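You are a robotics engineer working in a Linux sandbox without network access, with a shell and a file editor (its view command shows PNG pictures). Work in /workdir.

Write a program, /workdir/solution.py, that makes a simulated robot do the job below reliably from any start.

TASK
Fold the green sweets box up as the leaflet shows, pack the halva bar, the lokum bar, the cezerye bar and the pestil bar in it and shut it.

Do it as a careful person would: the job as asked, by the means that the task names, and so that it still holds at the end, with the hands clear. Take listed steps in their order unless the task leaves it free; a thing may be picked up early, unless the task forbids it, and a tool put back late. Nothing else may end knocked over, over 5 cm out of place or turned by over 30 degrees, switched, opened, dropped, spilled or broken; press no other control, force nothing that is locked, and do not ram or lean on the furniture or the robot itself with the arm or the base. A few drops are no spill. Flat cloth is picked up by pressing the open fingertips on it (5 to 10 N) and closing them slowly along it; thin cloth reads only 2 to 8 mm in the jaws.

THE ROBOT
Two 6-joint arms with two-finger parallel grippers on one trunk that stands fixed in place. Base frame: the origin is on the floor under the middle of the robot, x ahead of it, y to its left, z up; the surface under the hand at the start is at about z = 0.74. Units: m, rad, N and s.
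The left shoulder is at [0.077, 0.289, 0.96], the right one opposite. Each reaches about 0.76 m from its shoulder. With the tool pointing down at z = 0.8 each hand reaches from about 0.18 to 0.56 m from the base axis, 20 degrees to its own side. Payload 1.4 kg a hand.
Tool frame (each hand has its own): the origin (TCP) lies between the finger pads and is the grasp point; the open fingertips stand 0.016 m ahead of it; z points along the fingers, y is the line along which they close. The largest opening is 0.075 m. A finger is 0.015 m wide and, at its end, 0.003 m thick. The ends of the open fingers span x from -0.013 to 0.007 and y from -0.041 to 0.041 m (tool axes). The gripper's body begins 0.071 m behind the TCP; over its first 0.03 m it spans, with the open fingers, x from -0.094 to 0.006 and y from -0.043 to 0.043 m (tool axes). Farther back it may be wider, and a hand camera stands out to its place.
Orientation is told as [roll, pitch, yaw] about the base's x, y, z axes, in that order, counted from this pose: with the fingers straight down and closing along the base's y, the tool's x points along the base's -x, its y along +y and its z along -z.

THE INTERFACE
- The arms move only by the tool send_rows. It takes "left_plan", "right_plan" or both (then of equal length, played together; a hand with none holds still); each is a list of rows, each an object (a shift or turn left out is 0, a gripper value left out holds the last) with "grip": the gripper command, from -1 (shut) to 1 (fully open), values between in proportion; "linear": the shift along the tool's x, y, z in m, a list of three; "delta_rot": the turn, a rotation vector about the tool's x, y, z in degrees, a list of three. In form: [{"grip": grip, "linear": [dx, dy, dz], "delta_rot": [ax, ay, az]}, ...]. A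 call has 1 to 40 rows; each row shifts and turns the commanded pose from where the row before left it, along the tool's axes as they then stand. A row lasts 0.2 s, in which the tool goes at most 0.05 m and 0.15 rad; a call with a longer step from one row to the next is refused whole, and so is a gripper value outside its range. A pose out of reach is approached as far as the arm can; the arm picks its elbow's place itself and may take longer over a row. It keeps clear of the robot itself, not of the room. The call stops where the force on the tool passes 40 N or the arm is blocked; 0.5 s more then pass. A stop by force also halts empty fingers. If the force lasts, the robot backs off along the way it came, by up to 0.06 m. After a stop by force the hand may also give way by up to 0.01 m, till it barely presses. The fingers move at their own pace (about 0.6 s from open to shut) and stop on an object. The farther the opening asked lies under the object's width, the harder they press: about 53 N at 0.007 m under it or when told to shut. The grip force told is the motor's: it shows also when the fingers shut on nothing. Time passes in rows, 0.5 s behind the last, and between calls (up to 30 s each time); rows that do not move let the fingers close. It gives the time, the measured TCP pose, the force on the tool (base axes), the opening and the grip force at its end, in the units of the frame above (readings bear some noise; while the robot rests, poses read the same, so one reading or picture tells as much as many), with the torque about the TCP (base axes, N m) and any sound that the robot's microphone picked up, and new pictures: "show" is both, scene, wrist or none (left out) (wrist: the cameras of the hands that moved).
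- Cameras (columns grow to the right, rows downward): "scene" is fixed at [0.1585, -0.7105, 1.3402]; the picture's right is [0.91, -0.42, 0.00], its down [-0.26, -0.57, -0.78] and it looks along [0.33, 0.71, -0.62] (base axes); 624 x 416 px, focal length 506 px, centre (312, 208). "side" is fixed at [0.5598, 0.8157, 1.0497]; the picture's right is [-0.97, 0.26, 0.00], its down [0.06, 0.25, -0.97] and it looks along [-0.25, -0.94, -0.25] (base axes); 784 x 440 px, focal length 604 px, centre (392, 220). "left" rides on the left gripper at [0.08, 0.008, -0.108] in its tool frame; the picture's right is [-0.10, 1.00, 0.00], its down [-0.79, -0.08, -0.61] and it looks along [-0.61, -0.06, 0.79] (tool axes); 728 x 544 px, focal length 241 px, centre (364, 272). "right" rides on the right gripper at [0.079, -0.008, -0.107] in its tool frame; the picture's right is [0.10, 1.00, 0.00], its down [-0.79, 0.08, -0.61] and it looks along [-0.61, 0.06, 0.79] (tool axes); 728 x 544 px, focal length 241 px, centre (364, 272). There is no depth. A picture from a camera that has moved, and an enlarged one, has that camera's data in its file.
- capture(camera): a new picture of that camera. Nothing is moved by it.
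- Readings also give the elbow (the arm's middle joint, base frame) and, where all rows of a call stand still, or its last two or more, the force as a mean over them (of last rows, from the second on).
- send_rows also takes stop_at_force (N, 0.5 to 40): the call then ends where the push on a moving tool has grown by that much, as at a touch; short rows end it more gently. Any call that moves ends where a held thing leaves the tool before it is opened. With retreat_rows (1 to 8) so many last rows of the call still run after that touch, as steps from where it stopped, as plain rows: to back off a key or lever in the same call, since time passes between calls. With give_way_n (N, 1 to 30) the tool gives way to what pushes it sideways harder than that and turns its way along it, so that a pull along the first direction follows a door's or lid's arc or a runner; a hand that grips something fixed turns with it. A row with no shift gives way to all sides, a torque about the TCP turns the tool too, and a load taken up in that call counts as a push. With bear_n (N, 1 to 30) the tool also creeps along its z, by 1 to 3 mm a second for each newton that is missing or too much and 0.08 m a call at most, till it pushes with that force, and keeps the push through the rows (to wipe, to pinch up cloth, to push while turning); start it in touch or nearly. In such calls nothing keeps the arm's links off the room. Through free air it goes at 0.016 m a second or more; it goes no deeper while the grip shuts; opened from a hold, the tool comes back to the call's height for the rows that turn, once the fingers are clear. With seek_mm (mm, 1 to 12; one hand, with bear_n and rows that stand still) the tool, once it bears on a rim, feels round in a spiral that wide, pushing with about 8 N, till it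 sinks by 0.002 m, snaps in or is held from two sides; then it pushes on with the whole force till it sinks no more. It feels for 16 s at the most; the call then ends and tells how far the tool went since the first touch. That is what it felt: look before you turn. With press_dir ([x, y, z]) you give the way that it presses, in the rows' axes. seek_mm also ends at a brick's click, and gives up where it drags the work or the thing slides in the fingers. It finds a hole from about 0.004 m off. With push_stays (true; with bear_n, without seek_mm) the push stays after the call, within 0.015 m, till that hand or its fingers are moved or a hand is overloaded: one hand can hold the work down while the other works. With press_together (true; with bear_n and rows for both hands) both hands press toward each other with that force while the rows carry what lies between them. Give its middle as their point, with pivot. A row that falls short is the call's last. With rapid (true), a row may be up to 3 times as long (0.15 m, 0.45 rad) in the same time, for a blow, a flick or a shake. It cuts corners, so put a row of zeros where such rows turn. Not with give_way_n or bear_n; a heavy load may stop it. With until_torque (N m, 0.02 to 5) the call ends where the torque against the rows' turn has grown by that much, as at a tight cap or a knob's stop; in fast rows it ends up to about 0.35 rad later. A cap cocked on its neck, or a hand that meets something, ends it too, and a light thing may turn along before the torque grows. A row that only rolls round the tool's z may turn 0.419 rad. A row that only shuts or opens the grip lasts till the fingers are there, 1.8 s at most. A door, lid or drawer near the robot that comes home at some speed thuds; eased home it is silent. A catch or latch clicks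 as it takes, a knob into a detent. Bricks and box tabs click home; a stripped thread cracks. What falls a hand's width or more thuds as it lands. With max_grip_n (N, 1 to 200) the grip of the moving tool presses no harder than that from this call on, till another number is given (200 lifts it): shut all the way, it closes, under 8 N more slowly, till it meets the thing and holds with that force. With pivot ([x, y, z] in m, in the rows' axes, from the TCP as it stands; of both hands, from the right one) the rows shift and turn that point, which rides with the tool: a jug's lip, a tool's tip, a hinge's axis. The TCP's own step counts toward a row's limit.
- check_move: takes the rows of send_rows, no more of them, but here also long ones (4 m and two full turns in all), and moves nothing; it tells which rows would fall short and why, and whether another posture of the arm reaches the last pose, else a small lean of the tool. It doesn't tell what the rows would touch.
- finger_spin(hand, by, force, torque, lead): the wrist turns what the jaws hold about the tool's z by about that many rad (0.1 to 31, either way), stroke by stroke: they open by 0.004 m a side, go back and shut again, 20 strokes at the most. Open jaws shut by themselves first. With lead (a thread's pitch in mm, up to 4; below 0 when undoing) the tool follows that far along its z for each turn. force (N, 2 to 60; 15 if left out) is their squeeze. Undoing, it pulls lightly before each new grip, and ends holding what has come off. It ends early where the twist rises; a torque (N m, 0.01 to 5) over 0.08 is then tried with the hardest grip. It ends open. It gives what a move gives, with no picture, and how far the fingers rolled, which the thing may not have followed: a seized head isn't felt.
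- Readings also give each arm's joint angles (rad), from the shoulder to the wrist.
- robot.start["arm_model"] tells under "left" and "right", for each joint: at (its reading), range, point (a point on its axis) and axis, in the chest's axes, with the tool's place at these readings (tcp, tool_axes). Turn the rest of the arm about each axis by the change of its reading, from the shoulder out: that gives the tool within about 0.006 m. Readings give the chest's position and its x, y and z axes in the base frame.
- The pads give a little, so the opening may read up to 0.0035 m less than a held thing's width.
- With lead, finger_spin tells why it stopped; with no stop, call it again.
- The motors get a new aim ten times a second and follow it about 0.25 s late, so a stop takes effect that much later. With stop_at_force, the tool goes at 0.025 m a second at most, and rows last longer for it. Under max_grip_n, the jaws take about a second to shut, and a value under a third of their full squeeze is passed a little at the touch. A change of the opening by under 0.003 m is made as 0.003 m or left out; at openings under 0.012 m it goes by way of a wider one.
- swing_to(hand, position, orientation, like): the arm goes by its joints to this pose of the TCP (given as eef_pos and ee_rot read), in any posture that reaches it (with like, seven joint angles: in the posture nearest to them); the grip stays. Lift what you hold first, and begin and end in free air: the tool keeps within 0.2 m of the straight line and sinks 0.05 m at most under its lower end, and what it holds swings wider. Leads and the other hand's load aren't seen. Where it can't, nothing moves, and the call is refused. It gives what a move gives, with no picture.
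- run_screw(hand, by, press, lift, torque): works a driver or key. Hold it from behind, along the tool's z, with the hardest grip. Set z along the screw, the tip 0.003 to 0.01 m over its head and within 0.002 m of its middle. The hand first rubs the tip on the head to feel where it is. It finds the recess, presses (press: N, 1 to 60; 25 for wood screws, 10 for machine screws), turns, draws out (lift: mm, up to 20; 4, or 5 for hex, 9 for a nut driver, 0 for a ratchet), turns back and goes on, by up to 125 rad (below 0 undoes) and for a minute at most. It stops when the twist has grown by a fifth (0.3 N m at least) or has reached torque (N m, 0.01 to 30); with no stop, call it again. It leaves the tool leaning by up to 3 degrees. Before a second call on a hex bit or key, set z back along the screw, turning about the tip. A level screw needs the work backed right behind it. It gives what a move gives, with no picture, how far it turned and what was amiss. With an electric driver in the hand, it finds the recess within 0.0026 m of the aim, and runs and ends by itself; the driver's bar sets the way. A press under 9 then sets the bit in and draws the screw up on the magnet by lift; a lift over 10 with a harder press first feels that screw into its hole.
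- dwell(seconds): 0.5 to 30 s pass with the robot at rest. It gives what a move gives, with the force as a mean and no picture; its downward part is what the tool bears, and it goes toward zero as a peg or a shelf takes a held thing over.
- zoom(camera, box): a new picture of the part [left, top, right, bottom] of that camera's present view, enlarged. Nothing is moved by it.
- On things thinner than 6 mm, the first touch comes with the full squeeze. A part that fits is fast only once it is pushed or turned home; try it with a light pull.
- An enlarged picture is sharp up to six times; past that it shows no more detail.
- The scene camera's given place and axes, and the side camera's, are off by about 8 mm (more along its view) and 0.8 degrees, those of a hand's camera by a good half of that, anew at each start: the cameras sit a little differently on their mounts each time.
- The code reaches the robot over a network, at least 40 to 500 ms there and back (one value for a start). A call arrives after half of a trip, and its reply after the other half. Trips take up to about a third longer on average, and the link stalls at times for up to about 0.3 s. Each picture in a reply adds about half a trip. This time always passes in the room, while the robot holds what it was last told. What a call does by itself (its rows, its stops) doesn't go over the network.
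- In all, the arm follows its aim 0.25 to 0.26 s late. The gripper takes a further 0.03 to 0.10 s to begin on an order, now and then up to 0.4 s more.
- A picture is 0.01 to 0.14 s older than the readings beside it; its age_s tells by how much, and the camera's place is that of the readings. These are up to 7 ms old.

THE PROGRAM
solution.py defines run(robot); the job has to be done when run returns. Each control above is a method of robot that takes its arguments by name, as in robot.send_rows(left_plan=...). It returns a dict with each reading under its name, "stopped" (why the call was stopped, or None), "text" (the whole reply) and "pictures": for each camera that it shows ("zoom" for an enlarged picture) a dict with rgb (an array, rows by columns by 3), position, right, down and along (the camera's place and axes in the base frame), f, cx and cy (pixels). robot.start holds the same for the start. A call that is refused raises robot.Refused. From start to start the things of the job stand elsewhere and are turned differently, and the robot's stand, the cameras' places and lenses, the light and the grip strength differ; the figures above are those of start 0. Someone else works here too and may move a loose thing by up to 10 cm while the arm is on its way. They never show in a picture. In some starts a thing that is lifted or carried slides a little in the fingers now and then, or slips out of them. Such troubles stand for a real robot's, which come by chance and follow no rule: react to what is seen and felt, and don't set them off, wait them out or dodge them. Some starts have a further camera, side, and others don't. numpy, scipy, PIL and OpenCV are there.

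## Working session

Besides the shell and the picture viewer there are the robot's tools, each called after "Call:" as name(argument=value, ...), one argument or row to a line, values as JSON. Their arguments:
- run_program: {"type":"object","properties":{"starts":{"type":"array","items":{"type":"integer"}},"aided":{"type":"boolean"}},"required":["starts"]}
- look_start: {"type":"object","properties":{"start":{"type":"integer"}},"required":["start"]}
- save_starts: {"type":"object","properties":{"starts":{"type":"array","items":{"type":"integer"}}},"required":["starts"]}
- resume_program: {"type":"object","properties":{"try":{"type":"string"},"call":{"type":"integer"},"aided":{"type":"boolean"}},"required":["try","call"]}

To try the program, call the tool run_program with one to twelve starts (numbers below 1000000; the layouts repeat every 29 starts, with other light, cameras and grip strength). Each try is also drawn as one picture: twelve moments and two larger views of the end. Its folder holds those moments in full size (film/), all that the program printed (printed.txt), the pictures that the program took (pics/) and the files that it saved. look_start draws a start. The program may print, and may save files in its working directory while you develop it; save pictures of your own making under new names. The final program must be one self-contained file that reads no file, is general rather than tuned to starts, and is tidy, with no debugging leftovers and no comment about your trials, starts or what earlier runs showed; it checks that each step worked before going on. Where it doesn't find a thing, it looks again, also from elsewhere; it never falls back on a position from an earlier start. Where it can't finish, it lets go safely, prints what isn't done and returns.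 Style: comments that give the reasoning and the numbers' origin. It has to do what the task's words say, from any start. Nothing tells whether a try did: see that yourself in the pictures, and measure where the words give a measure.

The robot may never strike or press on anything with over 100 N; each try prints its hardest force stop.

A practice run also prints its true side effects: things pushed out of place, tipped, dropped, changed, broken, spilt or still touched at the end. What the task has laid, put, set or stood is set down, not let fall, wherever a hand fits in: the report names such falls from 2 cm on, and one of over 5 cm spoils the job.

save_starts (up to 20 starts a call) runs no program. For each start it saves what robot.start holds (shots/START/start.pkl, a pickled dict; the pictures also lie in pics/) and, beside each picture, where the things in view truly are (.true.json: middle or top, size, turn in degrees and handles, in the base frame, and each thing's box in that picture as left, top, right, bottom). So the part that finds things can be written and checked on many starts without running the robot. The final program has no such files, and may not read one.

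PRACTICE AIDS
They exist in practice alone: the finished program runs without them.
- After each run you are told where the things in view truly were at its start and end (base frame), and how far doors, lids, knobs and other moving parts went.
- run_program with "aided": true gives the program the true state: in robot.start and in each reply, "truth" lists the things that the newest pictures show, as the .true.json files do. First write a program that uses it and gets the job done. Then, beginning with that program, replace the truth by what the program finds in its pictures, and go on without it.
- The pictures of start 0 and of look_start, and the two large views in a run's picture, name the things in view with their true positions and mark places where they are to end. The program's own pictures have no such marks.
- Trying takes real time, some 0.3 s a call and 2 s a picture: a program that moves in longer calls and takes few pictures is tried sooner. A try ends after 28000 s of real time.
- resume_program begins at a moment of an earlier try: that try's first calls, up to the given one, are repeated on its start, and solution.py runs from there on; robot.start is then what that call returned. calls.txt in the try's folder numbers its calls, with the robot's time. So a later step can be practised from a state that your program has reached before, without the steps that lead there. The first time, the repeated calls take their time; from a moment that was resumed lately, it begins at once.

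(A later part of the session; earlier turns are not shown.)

```bash
cd /workdir && sed -n 1,230p dev/fold.py
```

```text
# ---------------------------------------------------------------- a fingertip on a panel
def _finger_edges():
    """Points along the four long edges of a finger: x, y from the pad, z."""
    up = np.r_[np.arange(0, 0.016, 0.001), np.arange(0.016, 0.047, 0.002)]
    thick = 0.0025 + 0.17 * up + 0.25 * np.maximum(up - 0.026, 0)
    front, rear = 0 * up + 0.006, -0.0053 - 0.85 * up
    return np.concatenate([np.c_[x, y, TIP[2] - up] for x, y in ((front, 0 * up), (front, thick), (rear, 0 * up), (rear, 0.0013 + thick / 2))])
FINGER_EDGES = _finger_edges()
SHUT_EDGES = np.r_[FINGER_EDGES, FINGER_EDGES * [1, -1, 1]]

def within(name, uv):
    """Whether points in the flat blank's axes lie on a panel (its convex hull)."""
    ring = cv2.convexHull(PANELS[name]['outline'].astype(np.float32))[:, 0].astype(float)
    t = np.roll(ring, -1, 0) - ring
    return np.all(uv @ np.c_[t[:, 1], -t[:, 0]].T <= np.sum(ring * np.c_[t[:, 1], -t[:, 0]], 1) + 1e-7, -1)

def normal(box, name, face=-1):
    return face * box.frames()[0][NAMES.index(name)][:, 2]

def way_off(box, name, face=-1):
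    """The way off a panel's face: along its normal, but never down into the table."""
    away = normal(box, name, face)
    away[2] = max(away[2], 0)
    return away / np.linalg.norm(away)

def touch(box, name, spot, R, opening, face=-1, finger=None):
    """TCP places, one for each R, at which a fingertip lies on a face of a panel (-1: the box's outside) at `spot` (mm).
    Where the finger's shank meets the panel's edge first, it stays that much short.
    `finger` is the side (+-1 along the tool's y) of the one that touches, if the jaws are open.
    Also gives the places of contact in the flat blank's axes."""
    Rs, ts = box.frames()
    Rp, t = Rs[NAMES.index(name)], ts[NAMES.index(name)]
    if finger is None:
        rays, tip = SHUT_EDGES @ R.transpose(0, 2, 1), R @ TIP
    else:
        side = np.stack([1 + 0 * finger, finger, 1 + 0 * finger], -1)[:, None]
        rays = ((FINGER_EDGES + [0, opening / 2, 0]) * side) @ R.transpose(0, 2, 1)
        tip = R @ TIP + R[..., 1] * finger[:, None] * opening / 2
    p = box.at(*spot, 0, name) - tip
    # The tip stays a centimetre under the panel's highest edge, so that this can't slip off it.
    brim = (PANELS[name]['outline'] @ Rp[2, :2]).max() + t[2]
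    away = way_off(box, name, face)
    p[:, 2] = np.maximum(np.minimum(p[:, 2], brim - 0.010 - 0.1 * min(brim - TABLE, 0.04) + 0.022 * away[2] - tip[:, 2]), box.pos[2] - rays[..., 2].min(1))
    local, d = (p[:, None] + rays - t) @ Rp, away @ Rp
    shift = (face * CARD / 2 - local[..., 2]) / d[2]
    hits = local[..., :2] + shift[..., None] * d[:2]
    shift = np.where(within(name, hits), shift, 0)
    return p + shift.max(1)[:, None] * away, hits[np.arange(len(p)), shift.argmax(1)]

def lever(name, uv):
    """How far points of a panel are from its crease."""
    x, y, _ = PANELS[name]['axis']
    return np.abs((uv - PANELS[name]['pivot'][:2]) @ [-y, x])

# A crease bent this far (degrees) ... keeps this much; past about 115 degrees it is crushed and keeps more.
PEAKS, KEPT = (0, 12, 42, 106, 138, 160), (0, 0, 17, 56, 79, 93)
def keeps(peak):
    return np.interp(peak, PEAKS, KEPT)

def peak_for(kept):
    return np.interp(kept, KEPT[1:], PEAKS[1:])

def turns(angles, axis):
    return rv(np.radians(angles)[:, None] * np.eye(3)[axis])

# ---------------------------------------------------------------- strokes
class Stroke:
    """A move in many variants. keys(box, k) lists its steps for the variants k; the first and last are in free air.
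    `touching` names the panels that the fingers are meant to meet."""
    def __init__(self, box, keys, cost, touching):
        steps = keys(box, np.arange(len(cost)))
        self.box, self.keys, self.touching = box, keys, touching
        self.limit = dict.fromkeys(HANDS, 2.0)     # the ease that something else allows each hand and variant
        self.cost = cost + np.max([s.cost + 0 * cost for s in steps], 0)
        hardest = int(np.argmax([np.abs(s.push).max() for s in steps]))
        self.samples = [steps[i] for i in sorted({*np.linspace(0, len(steps) - 1, 9).astype(int), 1, hardest})]
        # How well the hand clears the box itself is the same wherever the box lies.
        self.bound = np.full(len(cost), 1.3)
        for s in self.samples:
            k, balls = np.flatnonzero(self.bound > 0), hand_balls(s.opening)
            if len(k):
                c = s.p[k, None] + balls[:, :3] @ s.R[k].transpose(0, 2, 1)
                self.bound[k] = np.minimum(self.bound[k], clearance(c, balls[:, 3], panel_blocks(s.box), touching))
    def rate(self, W, h, box, quick=False, most=60, mate=NOBODY):
        """The best variants for a hand, with their ease less their cost; reach sifts them before clearance does."""
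        samples = [s if box is self.box else s.carried(self.box, box) for s in (self.samples[2::3] if quick else self.samples)]
        score = np.minimum(self.bound, self.limit[h])
        k = np.flatnonzero(score > 0.15)
        score = score[k]
        for step in ('reach', 'clearance'):
            for s in samples:
                if len(k):
                    new = (W.hands[h].chain.ik(s.p[k], s.R[k])[1] - 0.03) / 0.2 if step == 'reach' else ease(W, h, s.p[k], s.R[k], s.opening, s.box, mate, self.touching, 0.1, s.push[k])
                    score = np.minimum(score, new)
                    k, score = k[score > 0.15], score[score > 0.15]
            if step == 'reach' and mate is not NOBODY and len(k):
                s = samples[len(samples) // 2]
                score = np.minimum(score, ease(W, h, s.p[k], s.R[k], s.opening, s.box, mate, self.touching, 0.1, s.push[k]))
                k, score = k[score > 0.15], score[score > 0.15]
            order = np.argsort(self.cost[k] - score)
            if step == 'reach':
                order = order[:150:3] if quick else order[:400]
            k, score = k[order], score[order]
        return [(worth, h, i) for worth, i in zip(score - self.cost[k], k[:most])]
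    def steps(self, box, i):
        return [s.one() for s in self.keys(box, np.array([i]))]

def sweep(W, h, steps):
    """The balls of an arm along a stroke."""
    return shape_of(W, h, [steps[j] for j in np.linspace(0, len(steps) - 1, 11).astype(int)])

def press_poses(W, h, places, states, mate, force):
    """Poses of the shut fingers on these places (listed best first), best first, each with its worth."""
    i, lean, toward, spin = grid(np.arange(len(places)), (12, 26, 38, 50), np.arange(0, 360, 30), np.arange(0, 360, 24))
    R = leaning(lean, toward, spin)
    p = np.array(places)[i] - apply(R, lowest_corner(R))
    cost = 0.002 * lean + 0.02 * i
    _, room, joints = W.hands[h].chain.ik(p, R)
    score = np.minimum((room - 0.03) / 0.2, 1.3)
    if len(mate[0]):
        # Crossed arms lock each other in: each wrist has to keep to its own side of the other.
        apart = (joints[:, 1, 1, None] - mate[0][:, 4 - ARM_BALLS, 1]) * (1 if h == 'left' else -1)
        score = np.minimum(score, 0.4 + apart.min(1) / 0.1)
    for box, who in [(states[0], (mate[0][::max(1, len(mate[0]) - 1)], [], mate[2]))] + [(b, NOBODY) for b in states[1:]] + [(states[0], mate)]:
        k = np.flatnonzero(score > 0.15)
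        k = k[np.argsort((cost - score)[k])]
        if who is mate:
            score[k[150:]], k = 0, k[:150]
        if len(k):
            score[k] = np.minimum(score[k], ease(W, h, p[k], R[k], 0.0, box, who, ROLL * int(places[0][2] > TABLE + 0.02), floor=0.15, push=np.r_[-force * UP, 0, 0, 0]))
    return [(score[k] - cost[k], (p[k], R[k])) for k in np.argsort(cost - score)[:4] if score[k] > 0.15]

def press(W, h, pose, force):
    """Come down on the box's floor from just above, looking first, and keep it pressed on the table."""
    before = W.box
    look(W, [h])
    p, R = carried(pose, before, W.box)
    move(W, h, [Key(p + 0.004 * UP, R)] + [Key(p, R, loads=[(-u * force * UP, TIP)]) for u in (0.2, 0.6, 1)])
    W.hands[h].holds = True
    W.loosen(0.002, 1)

HOLD = 10.0
def pair(W, stroke, box, spots):
    """The best hand and variant for a stroke with the box at this place, and poses for the other hand on the spots."""
    options = sorted(sum((stroke.rate(W, h, box) for h in HANDS), []), reverse=True)
    best = -9, None, None, None
    for worth, h, i in options[:1] + options[2:40:7]:
        if worth < best[0] + 0.15:
            break
        if not spots:
            return worth, h, i, None
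        steps = stroke.steps(box, i)
        states = [steps[j].box for j in np.linspace(0, len(steps) - 4, 6).astype(int)]
        poses = press_poses(W, other(h), [box.at(*s) for s in spots], states, sweep(W, h, steps), HOLD)
        if poses and min(worth, poses[0][0]) > best[0]:
            best = min(worth, poses[0][0]), h, i, poses
    return best

# ---------------------------------------------------------------- sliding the box to where a stroke is easy
def shifted(box, d):
    """The box moved by x, y (m) and turned (degrees)."""
    return Box(box.pos + [d[0], d[1], 0], Rz(d[2]) @ box.R, box.ang)

def slide_path(W, d):
    """The steps of a slide, which turns the box before, while or after shifting it, or None. The box must
    meet nothing on the way, and its floor must stay where the table is known to be."""
    Rs, ts = W.box.frames()
    rim = (ts[E_PANEL] + apply(Rs[E_PANEL], E_POINT))[::3] - W.box.pos
    end = shifted(W.box, d)
    if any(cv2.pointPolygonTest(W.table, end.at(x, y)[:2].tolist(), False) < 0 for x in (-90, 90) for y in (-60, 60)):
        return None
    for corner in np.array([np.array(d) / 2, (d[0], d[1], 0), (0, 0, d[2])]):
        path = np.concatenate([np.linspace(a, b, int(np.abs((b - a) / [0.02, 0.02, 7]).max()) + 2) for a, b in ((0 * corner, corner), (corner, d))])
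        points = np.array([W.box.pos + [x, y, 0] + rim @ Rz(turn).T for x, y, turn in path])
        gap = np.min([block_gap(points, 0, b).min(1) for b in (TRUNK['plate'], TRUNK['column'], *W.things.values())], 0)
        if gap.min() >= min(0.012, gap[0] - 0.001):
            return path
    return None

def handles(box):
    """Places where the jaws can pinch a standing wall: panel, spot and the bearing of its outside."""
    out = [('side' + t, (s * 120, y), 90 - 90 * s) for t, s in SIDES for y in (0, -30, 30) if box.ang['side' + t] > 55]
    return out + [('front', (x, -90), -90) for x in (0, -40, 40) if min(box.ang[n] for n in ('front', 'top', 'inner')) > 80]
SIDES = (('+', 1), ('-', -1))

def slide_stroke(box, path, only=None):
    """The jaws pinch a wall and take the box along, lifted a little so that they don't press it on the table."""
    grips = [g for g in handles(box) if only in (None, g[0])]
    j, side, flip = grid(np.arange(len(grips)), np.arange(-40, 41, 10), (90, -90))
    out = np.array([g[2] for g in grips])[j]
    R_all = turns(out, 2) @ turns(side, 0) @ turns(flip, 2) @ R0
    def keys(box, k):
        def key(d, lift, opening):
            b = shifted(box, d)
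            R = b.R @ R_all[k]
            return Key(np.array([b.at(*spot, 0, name) for name, spot, _ in grips])[j[k]] + lift * UP - R @ TIP, R, max(opening, 0.004), b, ask=opening)
        first = [key(path[0], 0.05, 0.034), key(path[0], 0, 0.034)] + [key(path[0], 0, 0)] * 5
        return first + [key(d, 0.004, 0) for d in path] + [key(path[-1], 0, 0)] + [key(path[-1], z, 0.034) for z in (0, 0, 0.05)]
    return Stroke(box, keys, 0.003 * np.abs(side) + 0.03 * (j % 3 > 0), [g[0] for g in grips] + ['top', 'inner'])

def better_place(W, stroke, spots, now):
    """The slide that makes a stroke easiest for the least effort, or None; found by sampling ever closer round the best."""
    rng = np.random.default_rng(0)
    def effort(d):
        return 0.1 + 1.2 * np.hypot(d[0], d[1]) + 0.002 * abs(d[2])
    found = []
    for spread in (1, 1.5, 0.5, 0.3):
        middle = max(found)[1] if found and spread < 1 else np.r_[(np.array([0.38, 0]) - W.box.pos[:2]) / 2, 0]
        tries = middle + spread * rng.normal(0, 1, (200, 3)) * [0.04, 0.06, 30]
        for d in itertools.islice((d for d in tries if slide_path(W, d) is not None), 20):
            b = shifted(W.box, d)
            worths = [max([o[0] for o in stroke.rate(W, h, b, True)], default=-1) for h in HANDS]
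            if spots:
                far = [np.linalg.norm(b.pos[:2] - W.hands[other(h)].chain.foot[:2]) for h in HANDS]
                worths = np.minimum(worths, (0.64 - np.array(far)) / 0.1)
            found.append((min(max(worths), 1.0) - effort(d), tuple(d)))
    best = now, None
    for guess, d in sorted(found, reverse=True)[:8]:
        if guess > best[0] + 0.1:
            worth = min(pair(W, stroke, shifted(W.box, d), spots)[0], pair(W, slide_stroke(W.box, slide_path(W, d)), W.box, ())[0] + 0.4, 1.0) - effort(d)
            best = max(best, (worth, d), key=lambda o: o[0])
    return best[1]

def choose(W, stroke, spots=(), may_slide=True):
    """As `pair`, after sliding the box to a better place if that pays."""
    worth, h, i, poses = pair(W, stroke, W.box, spots)
    for _ in range(3):
        d = better_place(W, stroke, spots, worth) if may_slide and worth < 0.55 and handles(W.box) else None
        if d is None:
```

```bash
cd /workdir && sed -n 230,447p dev/fold.py
```

```text
        if d is None:
            break
        note('SLIDE', round(worth, 2), np.round(d, 3))
        perform(W, slide_stroke(W.box, slide_path(W, d)), may_slide=False, max_grip_n=20)
        W.box = shifted(W.box, d)
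        W.loosen(0.008, 3)
        look(W, [*HANDS, *W.fixed], WIDE)
        worth, h, i, poses = pair(W, stroke, W.box, spots)
        if worth > 0.3:
            break
    if h is None:
        raise Trouble('out of reach')
    note('READY', h, i, round(worth, 2))
    return worth, h, i, poses

def get_ready(W, stroke, spots=(), may_slide=True):
    """Bring one hand to the stroke's start and set the other on the floor at one of the spots. Gives hand and variant."""
    _, h, i, poses = choose(W, stroke, spots, may_slide)
    g, steps = other(h), stroke.steps(W.box, i)
    holder, mate = W.hands[g], sweep(W, h, steps)
    p, R = holder.true()
    stays = min(ease(W, g, p[None] + 0.004 * UP, R[None], holder.width, s.box, mate, ROLL * int(p[2] > TABLE + 0.04), push=holder.push)[0] for s in steps[::4])
    if spots and holder.holds and stays > 0.7 and min(np.linalg.norm(W.box.at(*s) - holder.tip()) for s in spots) < 0.025:
        way = find_way(W, h, (steps[0].p, steps[0].R), steps[0].opening)
        if way is not None:
            follow_way(W, h, way, steps[0].opening)
            return h, i
    let_go(W, g)
    if not spots and stays < 0.9:
        park(W, g, mate)
    travel(W, h, (steps[0].p, steps[0].R), steps[0].opening)
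    if not spots:
        return h, i
    for _, (p, R) in poses:
        way = find_way(W, g, (p + 0.02 * UP, R), 0.0)
        if way is not None:
            follow_way(W, g, way, 0.0)
            press(W, g, (p, R), HOLD)
            return h, i
    raise Trouble('no way for the holding hand')
WIDE = (0.03, 0.02, 0.012, 0.006, 0.003, 0.002, 0.0015)

def push_stroke(box, name, spots, there, back, carry=0.0, crush=0.0, face=-1, touching=(), count=2500):
    """Shut fingertips push a panel through `there`, a list of crease angles, press on it with the force `crush`, and let it
    come `back`. While the panel is low the finger's shank carries its edge by friction, pressing against it with `carry`."""
    path = there + back
    rng = np.random.default_rng(0)
    j = rng.integers(len(spots), size=count)
    lean, toward, spin, follow = (rng.uniform(0, 1, (count, 4)) ** [0.7, 1, 1, 2] * [52, 360, 360, 0.6]).T
    R_all = box.R.T @ leaning(lean, toward, spin)
    # The hand may turn along with the panel by the share `follow`.
    turned = [lg(box.R.T @ box.with_(a).frames()[0][NAMES.index(name)] @ box.with_(path[len(path) // 3]).frames()[0][NAMES.index(name)].T @ box.R) for a in path]
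    def keys(box, k):
        out = []
        for angles, turn in zip(path, turned):
            b, R = box.with_(angles), box.R @ rv(follow[k, None] * turn) @ R_all[k]
            p, uv = np.zeros((len(k), 3)), np.zeros((len(k), 2))
            for n in np.unique(j[k]):
                p[j[k] == n], uv[j[k] == n] = touch(b, name, spots[n], R[j[k] == n], 0.0, face)
            outward, away = normal(b, name, face), way_off(b, name, face)
            key = Key(p, R, 0.0, b, [(-carry * np.clip(-outward[2] / 0.5 - 0.3, 0, 1) * away, TIP)])
            # Bad are a contact near the crease, a finger that points away from the face, and one that overhangs a low edge.
            key.into, key.cost = -away, 30 * np.maximum(lever(name, np.array(spots[0]) / 1000) - 0.004 - lever(name, uv), 0)
            key.cost += 0.3 * np.maximum(R[..., 2] @ outward, 0)
            key.rise = np.clip(-2 * outward[2], 0, 1) * np.clip((outward[2] + 0.94) * 8, 0, 1)
            if outward[2] < -0.6:
                rays = SHUT_EDGES @ R.transpose(0, 2, 1)
                height, ahead = rays[..., 2] - rays[..., 2].min(1, keepdims=True), -rays @ away
                ramp = np.degrees((np.where(height < 0.004, ahead, -1).max(1) - np.where(height < 0.018, ahead, -1).max(1)) / 0.014)
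                key.cost += 0.004 * (25 - np.degrees(-R[..., 2] @ away)).clip(0) + 0.04 * np.maximum(-12 - ramp, 0)
            out.append(key)
        def off(key):
            return [key.off(-0.007 * key.into), key.off(-0.009 * key.into - 0.035 * key.R[..., 2])]
        ends, peak = off(out[0])[::-1] + off(out[-1]), out[len(there) - 1]
        # Leaning the force downward, as far as friction allows, keeps it from shoving the box.
        down = (peak.into - 0.4 * UP) / np.linalg.norm(peak.into - 0.4 * UP)
        hard = [peak.plus(u * crush * down) for u in (0.25, 0.5, 0.75, 1, 1, 1, 1, 0.6, 0.25) if crush]
        for key in out[len(there):]:
            key.into = None
        return ends[:2] + out[:len(there)] + hard + out[len(there):] + ends[2:]
    return Stroke(box, keys, 0.002 * lean + 0.04 * j + 0.15 * follow, (name, *touching))

def jaw_axes(out, tilt, side, flip):
    """Tool axes, in the box's, with the jaws closing along the bearing `out`; `tilt` lifts the outer finger."""
    return Rz(out) @ Ry(-tilt) @ turns(side, 0) @ turns(flip, 2) @ R0

def jaw_tip(out, side, flip, which, opening):
    """The lowest corner of the outer (1) or inner (-1) finger's pad, in tool axes."""
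    R = jaw_axes(out, 0, side, flip)
    return np.c_[lowest_corner(R)[:, 0], which * np.sign(R[..., 1] @ Rz(out)[:, 0]) * opening / 2, 0 * side + TIP[2]]

def scoop_stroke(box, shares, name, edges, out, rise=42, press=25.0, span=0.066):
    """One fingertip presses the card on the table, the other squeezes a panel's cut edge and lifts it by friction
    as the hand tilts. `shares` tells how the bend spreads over the creases between the two."""
    j, side, flip = grid(np.arange(len(edges)), np.arange(-40, 41, 8), (90, -90))
    def keys(box, k):
        o = box.R @ Rz(out)[:, 0]
        def tip(which, w):
            return jaw_tip(out, side[k], flip[k], which, w)
        def edge(b):
            return np.array([b.at(*e, -1.5, name) for e in edges])[j[k]]
        # The inner fingertip stays where it is set down; the outer one starts on the table.
        foot = edge(box) * [1, 1, 0] + (box.pos[2] + CARD / 2) * UP - span * o
        under = edge(box)[0, 2] - (box.pos[2] - CARD / 2)
        def key(b, inner, outer, opening=None):
            d = edge(b)[0] - foot[0]
            d = np.array([d @ o, d[2]])
            R = box.R @ jaw_axes(out, np.degrees(np.arctan2(d[1], d[0]) - np.arcsin(under / np.linalg.norm(d))), side[k], flip[k])
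            w = opening or np.sqrt(d @ d - under ** 2)
            return Key(foot - apply(R, tip(-1, w)), R, w, b, [(-inner * press * UP, tip(-1, w)), (-outer * press * UP, tip(1, w))], opening or 0.0)
        down = key(box, 0.15, 0.15, OPEN)
        steps = [down.off(0.02 * UP), down.off(0.004 * UP), down, key(box, 0.5, 0.5, OPEN)] + [key(box, 0.5, 0.5) for _ in range(4)]
        steps[-1].least = span - 0.018
        for a in np.linspace(0, rise, int(rise / 5) + 1):
            b = box.with_({n: box.ang[n] + share * a for n, share in shares.items()})
            steps.append(key(b, 1, 0))
        rest = box.with_({n: max(keeps(b.ang[n]), box.ang[n]) for n in shares})
        end = key(b, 0.3, 0, OPEN)
        return steps + [end, end.off(0.006 * UP + 0.003 * o, box=rest), end.off(0.03 * UP + 0.003 * o, box=rest)]
    return Stroke(box, keys, 0.004 * np.abs(side) + 0.03 * j, (name, *shares))

def roll_stroke(box, reach=30):
    """One finger of the open jaws pushes the inner wall over and down, `reach` mm from its crease; the other
    catches the front wall from outside, and in the end the two pinch the double wall. The tabs have to slide over the
    floor for that, and would jam if the pad rubbed downward: so the jaws then close along a line that rises."""
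    far, lean, flip, most = grid((42, 56, 70), np.arange(-20, 21, 10), (90, -90), (22, 30, 38))
    x, side = np.sign(flip) * far, -np.sign(flip) * lean
    start = np.array([box.ang[n] for n in ROLL])
    curl = max(start[1] + start[2] + 15, 60)
    def state(over):
        top = max(start[1], np.interp(over, (0, 100, 130, 158, 168, 180), (0, 68, 88, 88, 75, 68)))
        return np.interp(over, (60, 100, 130, 152), (76, 84, 88, 90)), top, over - top
    path = [*np.linspace(start, state(curl), 7)] + [state(a) for a in np.linspace(curl, 158, 14)[1:]]
    def keys(box, k):
        def key(angles, tilt, down=5.0):
            b, over = box.with_(dict(zip(ROLL, angles))), angles[1] + angles[2]
            R = box.R @ turns(tilt + 0 * side[k], 0) @ jaw_axes(90, 0, side[k], flip[k])
            lead = np.sign(R[..., 1] @ box.R[:, 1])
            p = np.zeros((len(k), 3))
            for n in np.unique(x[k]):
                m = x[k] == n
                p[m] = touch(b, 'inner', (n, -118.3 - reach), R[m], 0.0, finger=lead[m])[0]
            # The other finger comes down well outside the front wall and only then closes in on it, with its tip or its pad.
            along, outward = R[..., 1] * lead[:, None], normal(b, 'front')
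            to_brim = b.at(0, -111.5, -1.5, 'front') - p - R @ TIP
            gap = max((to_brim @ outward / -(along @ outward)).max(), -np.sum(to_brim * along, 1).min()) + np.interp(over, (100, 128), (0.012, 0))
            w = gap if over > 90 else np.clip(gap, 0.03, 0.05)
            if over > 122:
                return Key(p - along * w / 2, R, w, b, [(-down * UP, TIP)], ask=w if over < 160 else 0.0)
            out = Key(p - along * w / 2, R, w, b, [(-normal(b, 'inner') * over / 70, TIP)])
            out.into = -normal(b, 'inner')
            return out
        def tilt(angles):
            """Both pads stick, so the outer one has to stay at one height on the front wall."""
            _, y, z = box.local(box.with_(dict(zip(ROLL, angles))).at(0, -118.3 - reach, -1.5, 'inner'))
            return np.minimum(most[k], np.degrees(np.arctan2(z - 21, y + 68)))
        out = [key(a, tilt(a)) for a in path]
        pinch = [key(state(a), -8, 2.0) for a in (163, 170, 176, 180, 180, 180)]
        bare = box.copy(**dict.fromkeys((*ROLL, 'fear+', 'fear-'), 0))
        def heel(u, z, force=0.0, opening=0.0):
            R = box.R @ turns(np.full(len(k), -8 + 5 * u), 0) @ jaw_axes(90, 0, (1 - u) * side[k] - u * 27 * np.sign(flip[k]), flip[k])
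            tips = np.array([box.at(n, -63.5 - 60 * opening, z) for n in x[k]])
            key = Key(tips - R @ TIP, R, max(opening, 0.009), bare, [(-force * UP, HEEL)], ask=opening)
            key.grip = 8
            return key
        first = out[0]
        away = way_off(first.box, 'inner')
        return ([first.off(0.009 * away - 0.03 * first.R[..., 2]), first.off(0.007 * away)] + out + pinch
                + [heel(u, 18) for u in (0, 0, 0.5, 1)] + [heel(1, z, f) for z, f in ((16, 4), (13, 9), (11, 14), (10, 20), (10, 26), (10, 31), (10, 12), (11, 2))]
                + [heel(1, z, 0, w) for z, w in ((11, 0.02), (13, 0.045), (22, 0.07), (45, 0.07), (80, 0.07))])
    return Stroke(box, keys, 0.003 * np.abs(lean - 10) + 0.002 * np.abs(far - 56) + 0.004 * np.abs(most - 30), ROLL + ('fear+', 'fear-'))
HEEL = np.array([-0.094, 0, -0.071])

def lid_state(total):
    """How a bend spreads over the creases of the back wall and the lid: the back wall goes first."""
    lid = max(0.2 * total, total - 90)
    return {'back': total - lid, 'lid': lid}

def lift_stroke(box, rise=90):
    """The jaws pinch a wing lightly, so that it can turn between them, and take the lid over far enough to stay upright."""
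    s, y, side, flip, follow = grid((1, -1), (200, 180), np.arange(-40, 41, 10), (90, -90), (0.45, 0.6, 0.75))
    upright = box.with_({'wing+': 90, 'wing-': 90})
    def keys(box, k):
        def key(a, opening, lift=0.0, out=0.0):
            b = Box(box.pos, box.R, {**upright.ang, **lid_state(a)})
            R = box.R @ turns(follow[k] * a, 0) @ jaw_axes(0, 0, side[k], flip[k])
            spots = np.array([b.at(n * 112, m, -out, 'wing' + '-+'[int(n > 0)]) for n, m in zip(s[k], y[k])])
            return Key(spots - lift * R[..., 2] - R @ TIP, R, max(opening, 0.004), b, ask=opening)
        rest = keeps(lid_state(rise)['back']) + keeps(lid_state(rise)['lid']) + 4
        return ([key(0, 0.046, 0.045, 8), key(0, 0.046, 0, 8)] + [key(0, 0, 0, out) for out in (8, 4, 0, 0, 0)]
                + [key(a, 0) for a in (*np.linspace(0, rise, 14)[1:], *np.linspace(rise, rest, 6)[1:])]
                + [key(rest, 0.046, 0, 8)] * 2 + [key(rest, 0.046, 0.04, 8)])
    return Stroke(box, keys, 0.002 * np.abs(side) + 0.3 * (0.75 - follow), ('wing+', 'wing-'))

BAR = np.array([0.0425, 0.016, 0.0095])
GRASP = np.array([0.0, 0.0, 0.010])     # the tool point that is put 4 mm over a bar's middle
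BAR_SIDE, BAR_FLIP, BAR_END, BAR_ALONG = grid(np.arange(-48, 49, 6), (90, -90), (90, -90), (0, 0.014, -0.014))
BAR_COST = 0.002 * np.abs(BAR_SIDE) + 5 * np.abs(BAR_ALONG)
BAR_AXES = jaw_axes(90, 0, BAR_SIDE, BAR_FLIP)
def bar_key(middle, R, k, lift, opening, box, ask=None):
    middle, R = middle + R[..., 0] * BAR_ALONG[k, None], R @ BAR_AXES[k]
    return Key(middle + (0.004 + lift) * UP - R @ GRASP, R, opening, box, ask=ask)

def pick_stroke(box, name, bar):
    def keys(box, k):
        def key(lift, opening, ask=None):
            return bar_key(bar[0], bar[1], k, lift, opening, box, ask)
        return [key(0.06, 0.06), key(0.025, 0.06), key(0, 0.06), key(0, 0.032, 0.0), key(0.03, 0.032, 0.0), key(0.085, 0.032, 0.0)]
    return Stroke(box, keys, BAR_COST, (name,))

def place_stroke(box, x):
    def keys(box, k):
        def key(lift, opening, ask=None):
            return bar_key(box.at(x, 5, 11), box.R @ turns(BAR_END[k], 2), k, lift, opening, box, ask)
        return [key(z, 0.032, 0.0) for z in (0.085, 0.05, 0.024, 0.004, 0)] + [key(z, 0.039) for z in (0, 0.022, 0.07)]
    return Stroke(box, keys, BAR_COST, ('side+', 'side-'))
ROLL = ('front', 'top', 'inner')
SPRING = 0.0107    # N m for each metre of crease and each degree that it would spring back
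```

```bash
cd /workdir && cat dev/job.py dev/x.py dev/dbg.py dev/off.py dev/e52.py
```

```text
# ---------------------------------------------------------------- folding
def perform(W, stroke, spots=(), may_slide=True, **options):
    h, i = get_ready(W, stroke, spots, may_slide)
    W.loosen(0.002, 1)
    look(W, [h]); sync(W)
    steps = stroke.steps(W.box, i)
    go = (lambda keys: trace(W, h, keys, **options)) if TRACE[0] else lambda keys: move(W, h, keys, **options)
    go(steps[:2])
    settle(W, h, steps[1])
    hand, part, done = W.hands[h], [], True
    for key, after in zip(steps[2:-2], steps[3:]):
        part.append(key)
        if key.least or after is steps[-2] or (key.into is None) != (after.into is None):
            done = (go(part) if key.into is None else drive(W, h, part, **options)) and hand.width >= key.least
            part = []
            if not done:
                note('BAIL', mm(hand.width))
                break
    if not (done and go(steps[-2:])):
        # The hand goes straight up before it opens, or it would shove the box.
        here = hand.key()
        here.opening = here.ask = hand.opening if hand.width < 0.002 else min(hand.width + 0.012, OPEN)
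        move(W, h, [here.off(0), here.off(0.012 * UP), here.off(0.03 * UP - 0.02 * here.R[:, 2])])
    return done

def observe(W, guesses):
    for n, (a, sd) in guesses.items():
        W.unsure(n, a, sd)
    W.loosen(0.004, 1.5)
    look(W, [*HANDS, *W.fixed]); sync(W)
    note('  now', ' '.join(f'{k} {v:.1f}' for k, v in W.box.ang.items() if abs(v) > 1))

MIDDLE = [(*xy, 1.5) for xy in ((0, 0), (35, 0), (-35, 0), (0, 30), (0, -30), (60, 20), (-60, 20), (60, -20), (-60, -20))]
def scoop(W, shares, name, edges, out, squeeze=16, rise=42):
    for attempt in itertools.count():
        if W.box.local(W.box.at(*edges[0], 0, name))[2] > 7.5:
            return
        if attempt == 5:
            raise Trouble('would not lift')
        note('SCOOP', name)
        done = perform(W, scoop_stroke(W.box, shares, name, edges, out, rise), max_grip_n=squeeze)
        observe(W, {n: (keeps(W.box.ang[n] + 36 * share) if done else W.box.ang[n], 6) for n, share in shares.items()})

def bend(W, name, spots, peak, holds, carry=0.0, crush=0.0, kept=None):
    a, kept = W.box.ang[name], kept or keeps(peak)
    note('BEND', name, round(a, 1), peak)
    there, back = [*np.linspace(a, peak, int((peak - a) / 8) + 2), peak, peak], np.linspace(peak, kept - 3, 4)[1:]
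    perform(W, push_stroke(W.box, name, spots, *([{name: x} for x in part] for part in (there, back)), carry, crush), holds)
    observe(W, {name: (kept, 10)}); truth_now(W)

def straighten(W, name):
    """A crease keeps some degrees of the way it was last moved, so a side that was pushed outward is pinched upright once more."""
    perform(W, slide_stroke(W.box, np.zeros((1, 3)), name), max_grip_n=10)
    observe(W, {name: (W.box.ang[name] + 4, 4)}); truth_now(W)

def raise_front(W):
    start = np.array([W.box.ang[n] for n in ROLL])
    def state(a):
        give = np.interp(a - start[0], (0, 12, 40, 92), (0, 11, 25, 36))
        return dict(zip(ROLL, (a, start[1] + 0.55 * give, start[2] + 0.45 * give)))
    there = [state(a) for a in (*np.linspace(start[0], 24, 7), *np.linspace(24, 94, 11)[1:], 94)]
    back = [state(80), state(65), state(50), dict(zip(ROLL, (45, start[1] + 5, start[2])))]
    perform(W, push_stroke(W.box, 'inner', [(x, -134) for x in (0, 20, -20)], there, back, 4.0, touching=ROLL), MIDDLE)
    observe(W, {n: (back[-1][n], 8) for n in ROLL}); truth_now(W)
REAR = [(x, y, 1.5) for y in (40, 55, 20) for x in (0, 35, -35)]
LID = [(x, y, 1.5) for y in (150, 170, 130) for x in (0, 30, -30)]
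WINGS = [(x, y, 1.5) for y in (185, 165) for x in (0, 30, -30)]
RIM = [(x, -65, 46.4) for x in (0, 30, -30, 60, -60)]

def seat_stroke(box):
    """The end of the shut fingers, set level across the double wall, presses its top down."""
    x, side, across, yaw = grid((-60, -40, -20, 0, 20, 40, 60), np.arange(-40, 41, 10), (-8, 0, 8, 16), (-30, -15, 0, 15, 30, 150, 165, 180, 195, 210))
    R_all = turns(-across, 0) @ turns(side, 1) @ jaw_axes(90, 0, 0 * side, yaw)
    def keys(box, k):
        R = box.R @ R_all[k]
        key = Key(np.array([box.at(n, -61.5, 47.5) for n in x[k]]) - apply(R, lowest_corner(R) * [0, 1, 1]), R, 0.0, box)
        return [key.off(0.03 * UP), key.off(0.007 * UP)] + [key.plus(-f * UP) for f in (3, 8, 14, 20, 26, 29, 12, 2)] + [key.off(0.006 * UP), key.off(0.03 * UP)]
    # What counts is how level the fingertip's end lies across the wall; its inner corner may be a little lower.
    slope = np.degrees(np.arctan(R_all[:, 2, 0] / R_all[:, 1, 0]))
    return Stroke(box, keys, 0.003 * np.abs(side) + 0.001 * np.abs(x) + 0.02 * np.abs(slope + 3) + 0.3 * np.abs(np.sin(np.radians(yaw))), ROLL)

def roll(W):
    stroke = roll_stroke(W.box)
    h, i = get_ready(W, stroke, REAR)
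    W.loosen(0.002, 1)
    look(W, [h]); sync(W)
    steps, before = stroke.steps(W.box, i), W.clicks
    move(W, h, steps[:2], max_grip_n=25)
    settle(W, h, steps[1])
    n = 2 + sum(key.into is not None for key in steps)
    go = trace if TRACE[0] else move
    drive(W, h, steps[2:n])
    for key in steps[n:]:
        go(W, h, [key], max_grip_n=key.grip or 25)
    note('CLICKS', W.clicks - before)
    observe(W, {n: (a, 8) for n, a in zip(ROLL, (89, 89, 90) if W.clicks > before else (50, 45, 65))}); truth_now(W)

def pack(W, names, slots):
    options = []
    for name in names:
        pick = pick_stroke(W.box, name, W.things[name])
        limit = {h: np.zeros(len(pick.cost)) for h in HANDS}
        for worth, h, i in sum((pick.rate(W, h, W.box, most=400) for h in HANDS), []):
            limit[h][i] = worth + pick.cost[i]
        for x in slots:
            place = place_stroke(W.box, x)
            place.limit = limit
            # Far slots are filled while there is still a choice of bars for them.
            options.append((min(pair(W, place, W.box, ())[0], 0.6) + W.box.at(x, 0)[0], name, x, place))
    _, name, x, place = max(options, key=lambda o: o[0])
    _, h, i, _ = choose(W, place, ())
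    hand, steps = W.hands[h], pick_stroke(W.box, name, W.things[name]).steps(W.box, i)
    note('PACK', name, x, h, i, BAR_SIDE[i])
    let_go(W, other(h))
    park(W, other(h), sweep(W, h, place.steps(W.box, i)))
    travel(W, h, (steps[0].p, steps[0].R), steps[0].opening)
    look(W, [h])
    move(W, h, steps[1:2]); settle(W, h, steps[1])
    move(W, h, steps[2:3]); settle(W, h, steps[2])
    W.play({}, {h: 0.0}, rest=6, max_grip_n=6)
    note('  grip', mm(hand.width), W.last[h + '_grip_force'])
    move(W, h, steps[4:])
    del W.things[name]
    steps = place.steps(W.box, i)
    hand.load = np.c_[GRASP + np.outer(np.array([-0.03, 0, 0.03]) - BAR_ALONG[i], BAR_AXES[i][0]), [0.021] * 3]
    travel(W, h, (steps[0].p, steps[0].R), 0.032)
    hand.load = NO_LOAD
    look(W, [h])
    note('  grip', mm(hand.width), W.last[h + '_grip_force'])
    steps = place.steps(W.box, i)
    move(W, h, steps[1:3]); settle(W, h, steps[2])
    move(W, h, steps[3:4]); settle(W, h, steps[3])
    move(W, h, [steps[4].plus(-2 * UP)])
    W.play({}, {h: 0.039}, rest=2)
    move(W, h, steps[6:])
    names.remove(name), slots.remove(x)

def raise_lid(W):
    a = W.box.ang['back'] + W.box.ang['lid']
    def state(total):
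        lid = max(W.box.ang['lid'], total - 90.5)
        return {'back': total - lid, 'lid': lid}
    there = [state(t) for t in np.linspace(a, 135, int((135 - a) / 8) + 2)]
    back = [{'back': b, 'lid': l} for b, l in ((80, 38), (66, 30), (54, 22), (45, 16))]
    perform(W, push_stroke(W.box, 'lid', [(x, 220) for x in (0, 25, -25)], there, back), RIM, may_slide=False)
    observe(W, {'back': (48, 6), 'lid': (20, 6)}); truth_now(W)

def shut(W):
    a, was = W.box.ang["back"] + W.box.ang["lid"], dict(W.box.ang)
    def state(total):
        lid = max(was['lid'], total - 90.5)
        return {'back': total - lid, 'lid': lid}
    totals = [*np.linspace(a, 140, int((140 - a) / 8) + 2), 146, 151, 155, 159, 162, 165, 168, 172, 176, 180, 183]
    stroke = push_stroke(W.box, 'lid', [(x, 168) for x in (0, 25, -25)], [state(t) for t in totals], [state(180)])
    h, i = get_ready(W, stroke, RIM, False)
    g = other(h)
    W.loosen(0.002, 1)
    look(W, [h]); sync(W)
    steps = stroke.steps(W.box, i)
    at = dict(zip(totals, steps[2:]))
    move(W, h, steps[:2]); settle(W, h, steps[1])
    TRACE[0] = 4 if W.robot else 0
    go = trace if W.robot else move
    drive(W, h, [at[t] for t in totals if t <= 146])
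    W.box = at[146].box
    let_go(W, g)
    x, lean, toward, spin = grid((0, 30, -30), (30, 40, 50), np.arange(-130, -49, 20), np.arange(0, 360, 15))
    R_all = leaning(lean, toward, spin)
    def finger(k, total, flap, off=0.0):
        R, b = W.box.R @ R_all[k], W.box.with_({**state(total), 'flap': flap})
        p = np.zeros((len(k), 3))
        for n in np.unique(x[k]):
            p[x[k] == n] = touch(b, 'flap', (n, 254), R[x[k] == n], 0.0)[0]
        key = Key(p - off * W.box.R[:, 1], R, 0.0, b)
        key.into = -normal(b, 'flap')
        return key
    k = np.arange(len(x))
    score = np.min([ease(W, g, s.p, s.R, 0.0, s.box, touching=('flap', 'lid') + ROLL) for s in (finger(k, 155, was['flap'], 0.02), finger(k, 168, 100))], 0)
    k = np.argmax(score - 0.002 * np.abs(toward + 90) - 0.002 * np.abs(x) - 0.004 * np.abs(lean - 45))[None]
    note('TUCK', score[k], x[k], lean[k], toward[k], spin[k])
    first = finger(k, 155, was['flap'], 0.025).one()
    follow_way(W, g, find_way(W, g, (first.p, first.R), 0.0), 0.0)
    W.loosen(0.01, 3); observe(W, {'back': (90, 2), 'lid': (56, 6)})
    at = dict(zip(totals, stroke.steps(W.box, i)[2:]))
    p, R = W.hands[h].true()
    miss = ((p + SHUT_EDGES @ R.T - W.box.at(0, 170, -1.5, 'lid')) @ normal(W.box, 'lid')).min()
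    note('MISS', mm(miss))
    for key in at.values():
        key.p = key.p - miss * key.into
    TRACE[0] = 1 if W.robot else 0
    drive(W, h, [at[151], at[155]])
    go(W, g, [finger(k, 155, was['flap'], 0.005).one()])
    def pushing(total, flap):
        key = finger(k, total, flap).one()
        return key.plus(0.08 * (flap - was['flap'] + 6) * key.into), at[total].plus((1.5 + 0.05 * (flap - was['flap'])) * at[total].into)
    for total, flap in [(155, f) for f in np.linspace(was['flap'], 102, 4)[1:]] + [(t, 102) for t in (159, 162, 165, 168)]:
        for hand, key in zip((g, h), pushing(total, flap)):
            (go if hand == h else move)(W, hand, [key])
    save(W, 'tucked')
    last = finger(k, 168, 102).one()
    go(W, g, [last.off(z * UP - y * W.box.R[:, 1]) for y, z in ((0.008, 0.002), (0.025, 0.008), (0.055, 0.03))])
    drive(W, h, [at[t] for t in (172, 176, 180, 183)], most=12); save(W, 'down')
    go(W, h, [at[183].plus(-f * UP) for f in (8, 14, 20, 12, 6, 1)])
    go(W, h, [at[180].off(z * UP) for z in (0.004, 0.008, 0.015, 0.03, 0.07)])
    TRACE[0] = 0
    truth_now(W)
class Counted:
    def __init__(s,r,n=0): s.r,s.n,s.start,s.Refused=r,n,r.start,r.Refused
    def __getattr__(s,k):
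        def f(**kw):
            s.n+=1; return getattr(s.r,k)(**kw)
        return f
def freeze(W):
    d={k:v for k,v in W.__dict__.items() if k not in('robot','hands','fixed','box','last','play')}
    d['box']=(W.box.pos,W.box.R,W.box.ang); d['fixed']={c:(v.pos,v.R,v.f,v.c,v.size) for c,v in W.fixed.items()}
    d['hands']={h:{**H.__dict__,'chain':H.chain.__dict__} for h,H in W.hands.items()}
    return d
def thaw(d,robot=None):
    def mk(cls,dd):
        o=cls.__new__(cls); o.__dict__.update(dd); return o
    W=mk(World,d); W.robot=robot; W.last=getattr(robot,'start',None); W.box=Box(*d['box'])
    W.fixed={c:mk(View,dict(pos=v[0],R=v[1],f=v[2],c=v[3],size=v[4],_feat=None)) for c,v in d['fixed'].items()}
    W.hands={h:mk(Hand,{**H,'chain':mk(Chain,H['chain'])}) for h,H in d['hands'].items()}
    return W
def save(W,tag):
    pickle.dump((freeze(W),W.robot.n),open(f'state_{tag}.pkl','wb')); note('SAVE',tag,'call',W.robot.n,'t',W.last['t'])
def load(robot,path):
    d,n=pickle.load(open(path,'rb')); return thaw(d,Counted(robot,n))
def known_truth(replies):
    T=None; kn=set()
    for r in replies:
        if 'truth' in r:
            try: T=true_box(r['truth'],T); kn|=set(T.known)
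            except KeyError: pass
    if T is not None: T.known=kn
    return T
def look(W,cams,reaches=(0.012,0.006,0.003,0.002,0.0015),tag=None):
    rs=[]; ns=[]
    for c in cams:
        rs.append(W.robot.capture(camera=c)); ns.append((c,W.robot.n))
    T=known_truth(rs)
    pickle.dump((freeze(W),ns,reaches,None if T is None else (T.pos,T.R,{k:T.ang[k] for k in T.known})),open(f'look_{ns[0][1]:04d}.pkl','wb'))
    views=[W.place_view(c,r['pictures'][c]) for c,r in zip(cams,rs)]
    info=W.update(views,reaches); b=W.box
    if T is None: note('look',ns[0][1],cams,info['all'],mm(b.pos),round(b.yaw,1),{k:round(v) for k,v in b.ang.items() if abs(v)>1.5})
    else: note('look',ns[0][1],*cams,info['all'],'off',mm(b.pos-T.pos,0),round(b.yaw-T.yaw),' '.join(f'{k} {b.ang[k]:.0f}/{T.ang[k]:.0f}' for k in HINGES if k in T.known and abs(b.ang[k]-T.ang[k])>2))
    W.true=None if T is None else {k:T.ang[k] for k in T.known}
    return info
def setup(robot):
    W=World(Counted(robot)); T=true_box(robot.start['truth']); W.box=Box(T.pos,T.R,T.ang)
    for h,H in W.hands.items():
        eye,m=find_eye(H,W.robot.zoom(camera=h,box=[250,200,480,372])['pictures']['zoom'])
        H.eye=(eye,H.eye[1])
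    aid_things(W,robot.start['truth'])
    views=[W.place_view(c,p) for c,p in robot.start['pictures'].items()]
    W.update(views,(0.03,0.02,0.012,0.006,0.003,0.002,0.0015))
    return W
def truth_now(W,tag=''):
    rs=[W.robot.capture(camera=c) for c in ('scene','left','right')]; T=known_truth(rs)
    note('TRUE',tag,W.robot.n,' '.join(f'{k} {T.ang[k]:.1f}' for k in HINGES if k in T.known and abs(T.ang[k])>0.5),mm(T.pos[:2],0),round(T.yaw),T.tilt)
    return T
def sync(W):
    if W.true:
        for k,v in W.true.items():
            if abs(W.box.ang[k]-v)>2: W.unsure(k,v,1.0)
NS=[0]
def trace(W,h,keys,every=1,**options):
    H=W.hands[h]
    for n in range(0,len(keys),every):
        ok=move(W,h,keys[n:n+every],**options); G=W.last[h+'_grip_force']
        r=W.robot.zoom(camera=h,box=[164,120,564,420]); cv2.imwrite(f's_{NS[0]:03d}.png',r['pictures']['zoom']['rgb'][:,:,::-1]); NS[0]+=1
        T=known_truth([r]); p,R=H.true(); pa,Ra=H.true(H.aim)
        tips=[np.round(W.box.local(p+R@(TIP+[0,s*H.width/2,0])),1).tolist() for s in(-1,1)]
        if BRIEF[0]:
            if NS[0]%TRACE[0]==0: note(' s',NS[0]-1,*[t[1:] if BRIEF[0]=='y' else t[::2] for t in np.round(tips).tolist()[:1+(H.width>0.002)]],f'w{H.width*1000:.0f}','lag',np.round((pa+Ra@TIP-p-R@TIP)@W.box.R*1000).tolist(),'P',np.round(H.push[:3]@W.box.R).tolist(),
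             '' if T is None else ' '.join(f'{k} {T.ang[k]:.0f}' for k in HINGES if k in T.known and abs(T.ang[k]-W.box.ang[k])>2)+f' {mm((T.pos-W.box.pos)[:2]@W.box.R[:2,:2],0)} {T.tilt}')
        else: note('   s',NS[0]-1,'tips',*tips,'w',mm(H.width),mm(H.opening,0),'G',G,'lag',np.round((pa+Ra@TIP-p-R@TIP)@W.box.R*1000).tolist(),np.round(np.degrees(lg(Ra@R.T))@W.box.R).tolist(),'push',np.round(H.push[:3]@W.box.R).tolist(),'F',np.round(-H.force@W.box.R).tolist(),
             '' if T is None else ' '.join(f'{k} {T.ang[k]:.0f}' for k in HINGES if k in T.known and abs(T.ang[k]-W.box.ang[k])>1)+f' box {mm((T.pos-W.box.pos)[:2]@W.box.R[:2,:2],0)} {T.tilt}')
        if not ok and not W.slipped: break
    return ok
TRACE=[0]; BRIEF=[0]
def load_look(robot,path,n):
    return thaw(pickle.load(open(path,'rb'))[0],Counted(robot,n))
def run(robot):
    try: run2(robot)
    except Exception:
        import traceback; note(''.join(l for l in traceback.format_exc().splitlines(True) if '^^' not in l)[-500:])
LEAF20=block((0.605,-0.104,0.872),(0.21,0.149,0.004),Rz(-100)@Rx(60))

def aid_things(W,truth):
    pts=[W.box.at(*(1000*p),0,n)[:2] for n in NAMES for p in PANELS[n]['outline']]
    for t in truth:
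        if t['name'].endswith(' bar'):
            W.things[t['name'][:-4]]=block(t['centre'],(0.0425,0.016,0.0095),Rz(t['yaw'])); pts.append(t['centre'][:2])
    W.things['leaflet']=LEAF20
    m,R,half=W.things['leaflet']; pts+=[(m+R@[s*half[0],0,0])[:2] for s in(-1,1)]
    W.table=cv2.convexHull(np.array(pts,np.float32))
TRUE={'front wall':'front','wall top':'top','inner wall':'inner','back wall':'back','lid':'lid','lid flap':'flap','left side':'side-','right side':'side+','left front ear':'fear-','right front ear':'fear+','left back ear':'bear-','right back ear':'bear+','left lid wing':'wing-','right lid wing':'wing+'}
def true_box(truth,prev=None):
    T={t['name']:t for t in truth}
    b=T['green sweets box']; ang=dict(prev.ang) if prev else {}
    for n,t in T.items():
        if n[17:] in TRUE: ang[TRUE[n[17:]]]=t['now']
    B=Box([*b['centre'][:2],0.7415],Rz(b['yaw']),ang); B.tilt=b.get('tilt'); B.z=b['centre'][2]
    B.known=[TRUE[n[17:]] for n in T if n[17:] in TRUE]
    return B
def draw(box,view,name=None,extra=None,up=1):
    im=cv2.resize(view.rgb[:,:,::-1].copy(),None,fx=up,fy=up,interpolation=cv2.INTER_CUBIC)
    e=visible_edges(box,view)
    off,w=find_edges(view,e,0.002)
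    for uv,ww,o,sc in zip(e['uv'],w,off,e['scale']):
        cv2.circle(im,tuple(np.round(((uv+0.5)*up-0.5)*16).astype(int).tolist()),16,(0,255,255) if ww>0 and abs(o)<max(1,0.001*sc) else (0,0,255),-1,cv2.LINE_AA,4)
    for P in (extra if extra is not None else []):
        uv=view.project(P)[0]; cv2.circle(im,tuple(np.round(((uv+0.5)*up-0.5)*16).astype(int).tolist()),32,(255,0,255),-1,cv2.LINE_AA,4)
    if name: cv2.imwrite(name,im)
    return im
def loadpic(f):
    import json
    p=json.load(open(f[:-4]+'.json')); p['rgb']=cv2.imread(f)[:,:,::-1].copy(); return p
LOG=open('log.txt','w')
def note(*a):
    print(*a,file=LOG,flush=True)
def mm(v,k=1): return np.round(np.asarray(v)*1000,k).tolist()
np.set_printoptions(suppress=True,linewidth=200)
import os,sys,pickle
os.makedirs('/tmp/off',exist_ok=True); _cwd=os.getcwd(); os.chdir('/tmp/off')
exec(''.join(open('/workdir/dev/'+f).read() for f in('base.py','model.py','kin.py','core.py','plan.py','eye.py','fold.py','job.py','dbg.py','x.py')))
os.chdir(_cwd)
class Fake:
    def __init__(s,n): s.start=pickle.load(open(f'/workdir/shots/{n}/start.pkl','rb'))
def why(W,h,s,touching=(),mate=None):
    """binding constraints for one key"""
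    hand=W.hands[h]; out={}
    depth=np.r_[TIP[2]-hand_balls(s.opening)[:,2],[1]*(3+ARM_BALLS)]; margin=np.clip(0.003+0.1*depth,0,0.012)
    for told in (0,1):
        p,R=hand.told(s.p[None],s.R[None],s.push[None]) if told else (s.p[None],s.R[None])
        q,room,j=hand.chain.ik(p,R); out['room%d'%told]=float(((room+0.02)/0.05 if told else (room-0.03)/0.2)[0]),int(np.argmin(np.minimum(q-hand.chain.lo,hand.chain.hi-q)))
        c,r=arm_balls(p,R,j,s.opening)
        g=np.where(depth>0.02+told,c[...,2]-r-TABLE-CARD,1)[0]/margin; out['table%d'%told]=g.min(),g.argmin()
        for name,b in (TRUNK if told else {**TRUNK,**W.things,**panel_blocks(s.box or W.box)}).items():
            counts=depth>0.045 if name in touching else depth<1 if name==h else True
            g=np.where(counts,block_gap(c,r,b)-(0.003 if told else -0.004*(name in TRUNK)),1)[0]/margin; out[name+str(told)]=g.min(),g.argmin()
    return ' '.join(f'{k}:{v[0]:.2f}#{v[1]}' for k,v in sorted(out.items(),key=lambda kv:kv[1][0])[:2])
def diag(W,st,n=3):
    keys=st.keys(W.box,np.arange(len(st.cost)))
    for h in HANDS:
        sc=np.array([ease(W,h,s.p,s.R,s.opening,s.box,NOBODY,st.touching,-9,s.push) for s in keys[::2]+keys[-1:]])
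        for i in np.argsort(st.cost-sc.min(0))[:n]:
            j=sc[:,i].argmin(); s=(st.steps(W.box,i)[::2]+st.steps(W.box,i)[-1:])[j]
            print(h,i,round(sc[j,i],2),'cost',round(st.cost[i],2),'key',2*j,'z',s.R[:,2].round(2),'x',s.R[:,0].round(2),why(W,h,s,st.touching))

import json,glob
def shot_truth(n): return sum([json.load(open(f))['things'] for f in glob.glob(f'/workdir/shots/{n}/pics/000_*.true.json')],[])

def offline(W,verbose=True):
    """perfect tracking, no pictures; reports how near the commanded poses come"""
    g=globals(); W.stat=dict(calls=0,rows=0,looks=0,arm=9,trunk=9)
    def play(commands,opening=None,rest=2,**options):
        n=0
        for h,w in (opening or {}).items(): W.hands[h].opening=W.hands[h].width=np.atleast_1d(w)[-1]
        for h in opening or {}:
            if options.get('max_grip_n')==16 and W.hands[h].width==0: W.hands[h].width=0.06
        for h,c in commands.items():
            H=W.hands[h]; n=max(n,len(H.rows(c))); H.q=H.aim.copy()
            P,Q=H.chain.fk(np.array(c)); a,r=arm_balls(P,Q,H.chain.ik(P,Q)[2],H.opening); m=shape_of(W,other(h))
            gap=ball_gap(a,r,m[1],m[2]); tr=min(block_gap(a,r,b).min() for k,b in TRUNK.items() if k!=h)
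            if verbose and (gap.min()<0.006 or tr<0.002): print('   NEAR',h,'row',gap.argmin(),'of',len(gap),mm(gap.min()),'trunk',mm(tr))
            W.stat['arm']=min(W.stat['arm'],gap.min()); W.stat['trunk']=min(W.stat['trunk'],tr)
        W.stat['calls']+=1; W.stat['rows']+=n+rest
        W.last={h+'_grip_force':0 for h in HANDS}; W.last['t']=0
        return True
    W.play=play; W.true=None
    def look(W,cams,*a,**k): W.stat['looks']+=len(cams)
    g['look']=look; g['truth_now']=g['save']=lambda *a,**k:None; g['note']=print if verbose else lambda *a:None
    Hand.learn=lambda s,b:None
    return W
def run2(robot):
    W=load(robot,'/workdir/runs/078_start20/state_lifted.pkl') if not isinstance(robot,World) else robot
    BRIEF[0]='y'
    W.loosen(0.01,3)
    observe(W,{'back':(14,5),'lid':(9,5)}); truth_now(W)
    raise_lid(W); save(W,'raised')
    shut(W)
    if W is not robot: W.robot.dwell(seconds=20); truth_now(W)
```

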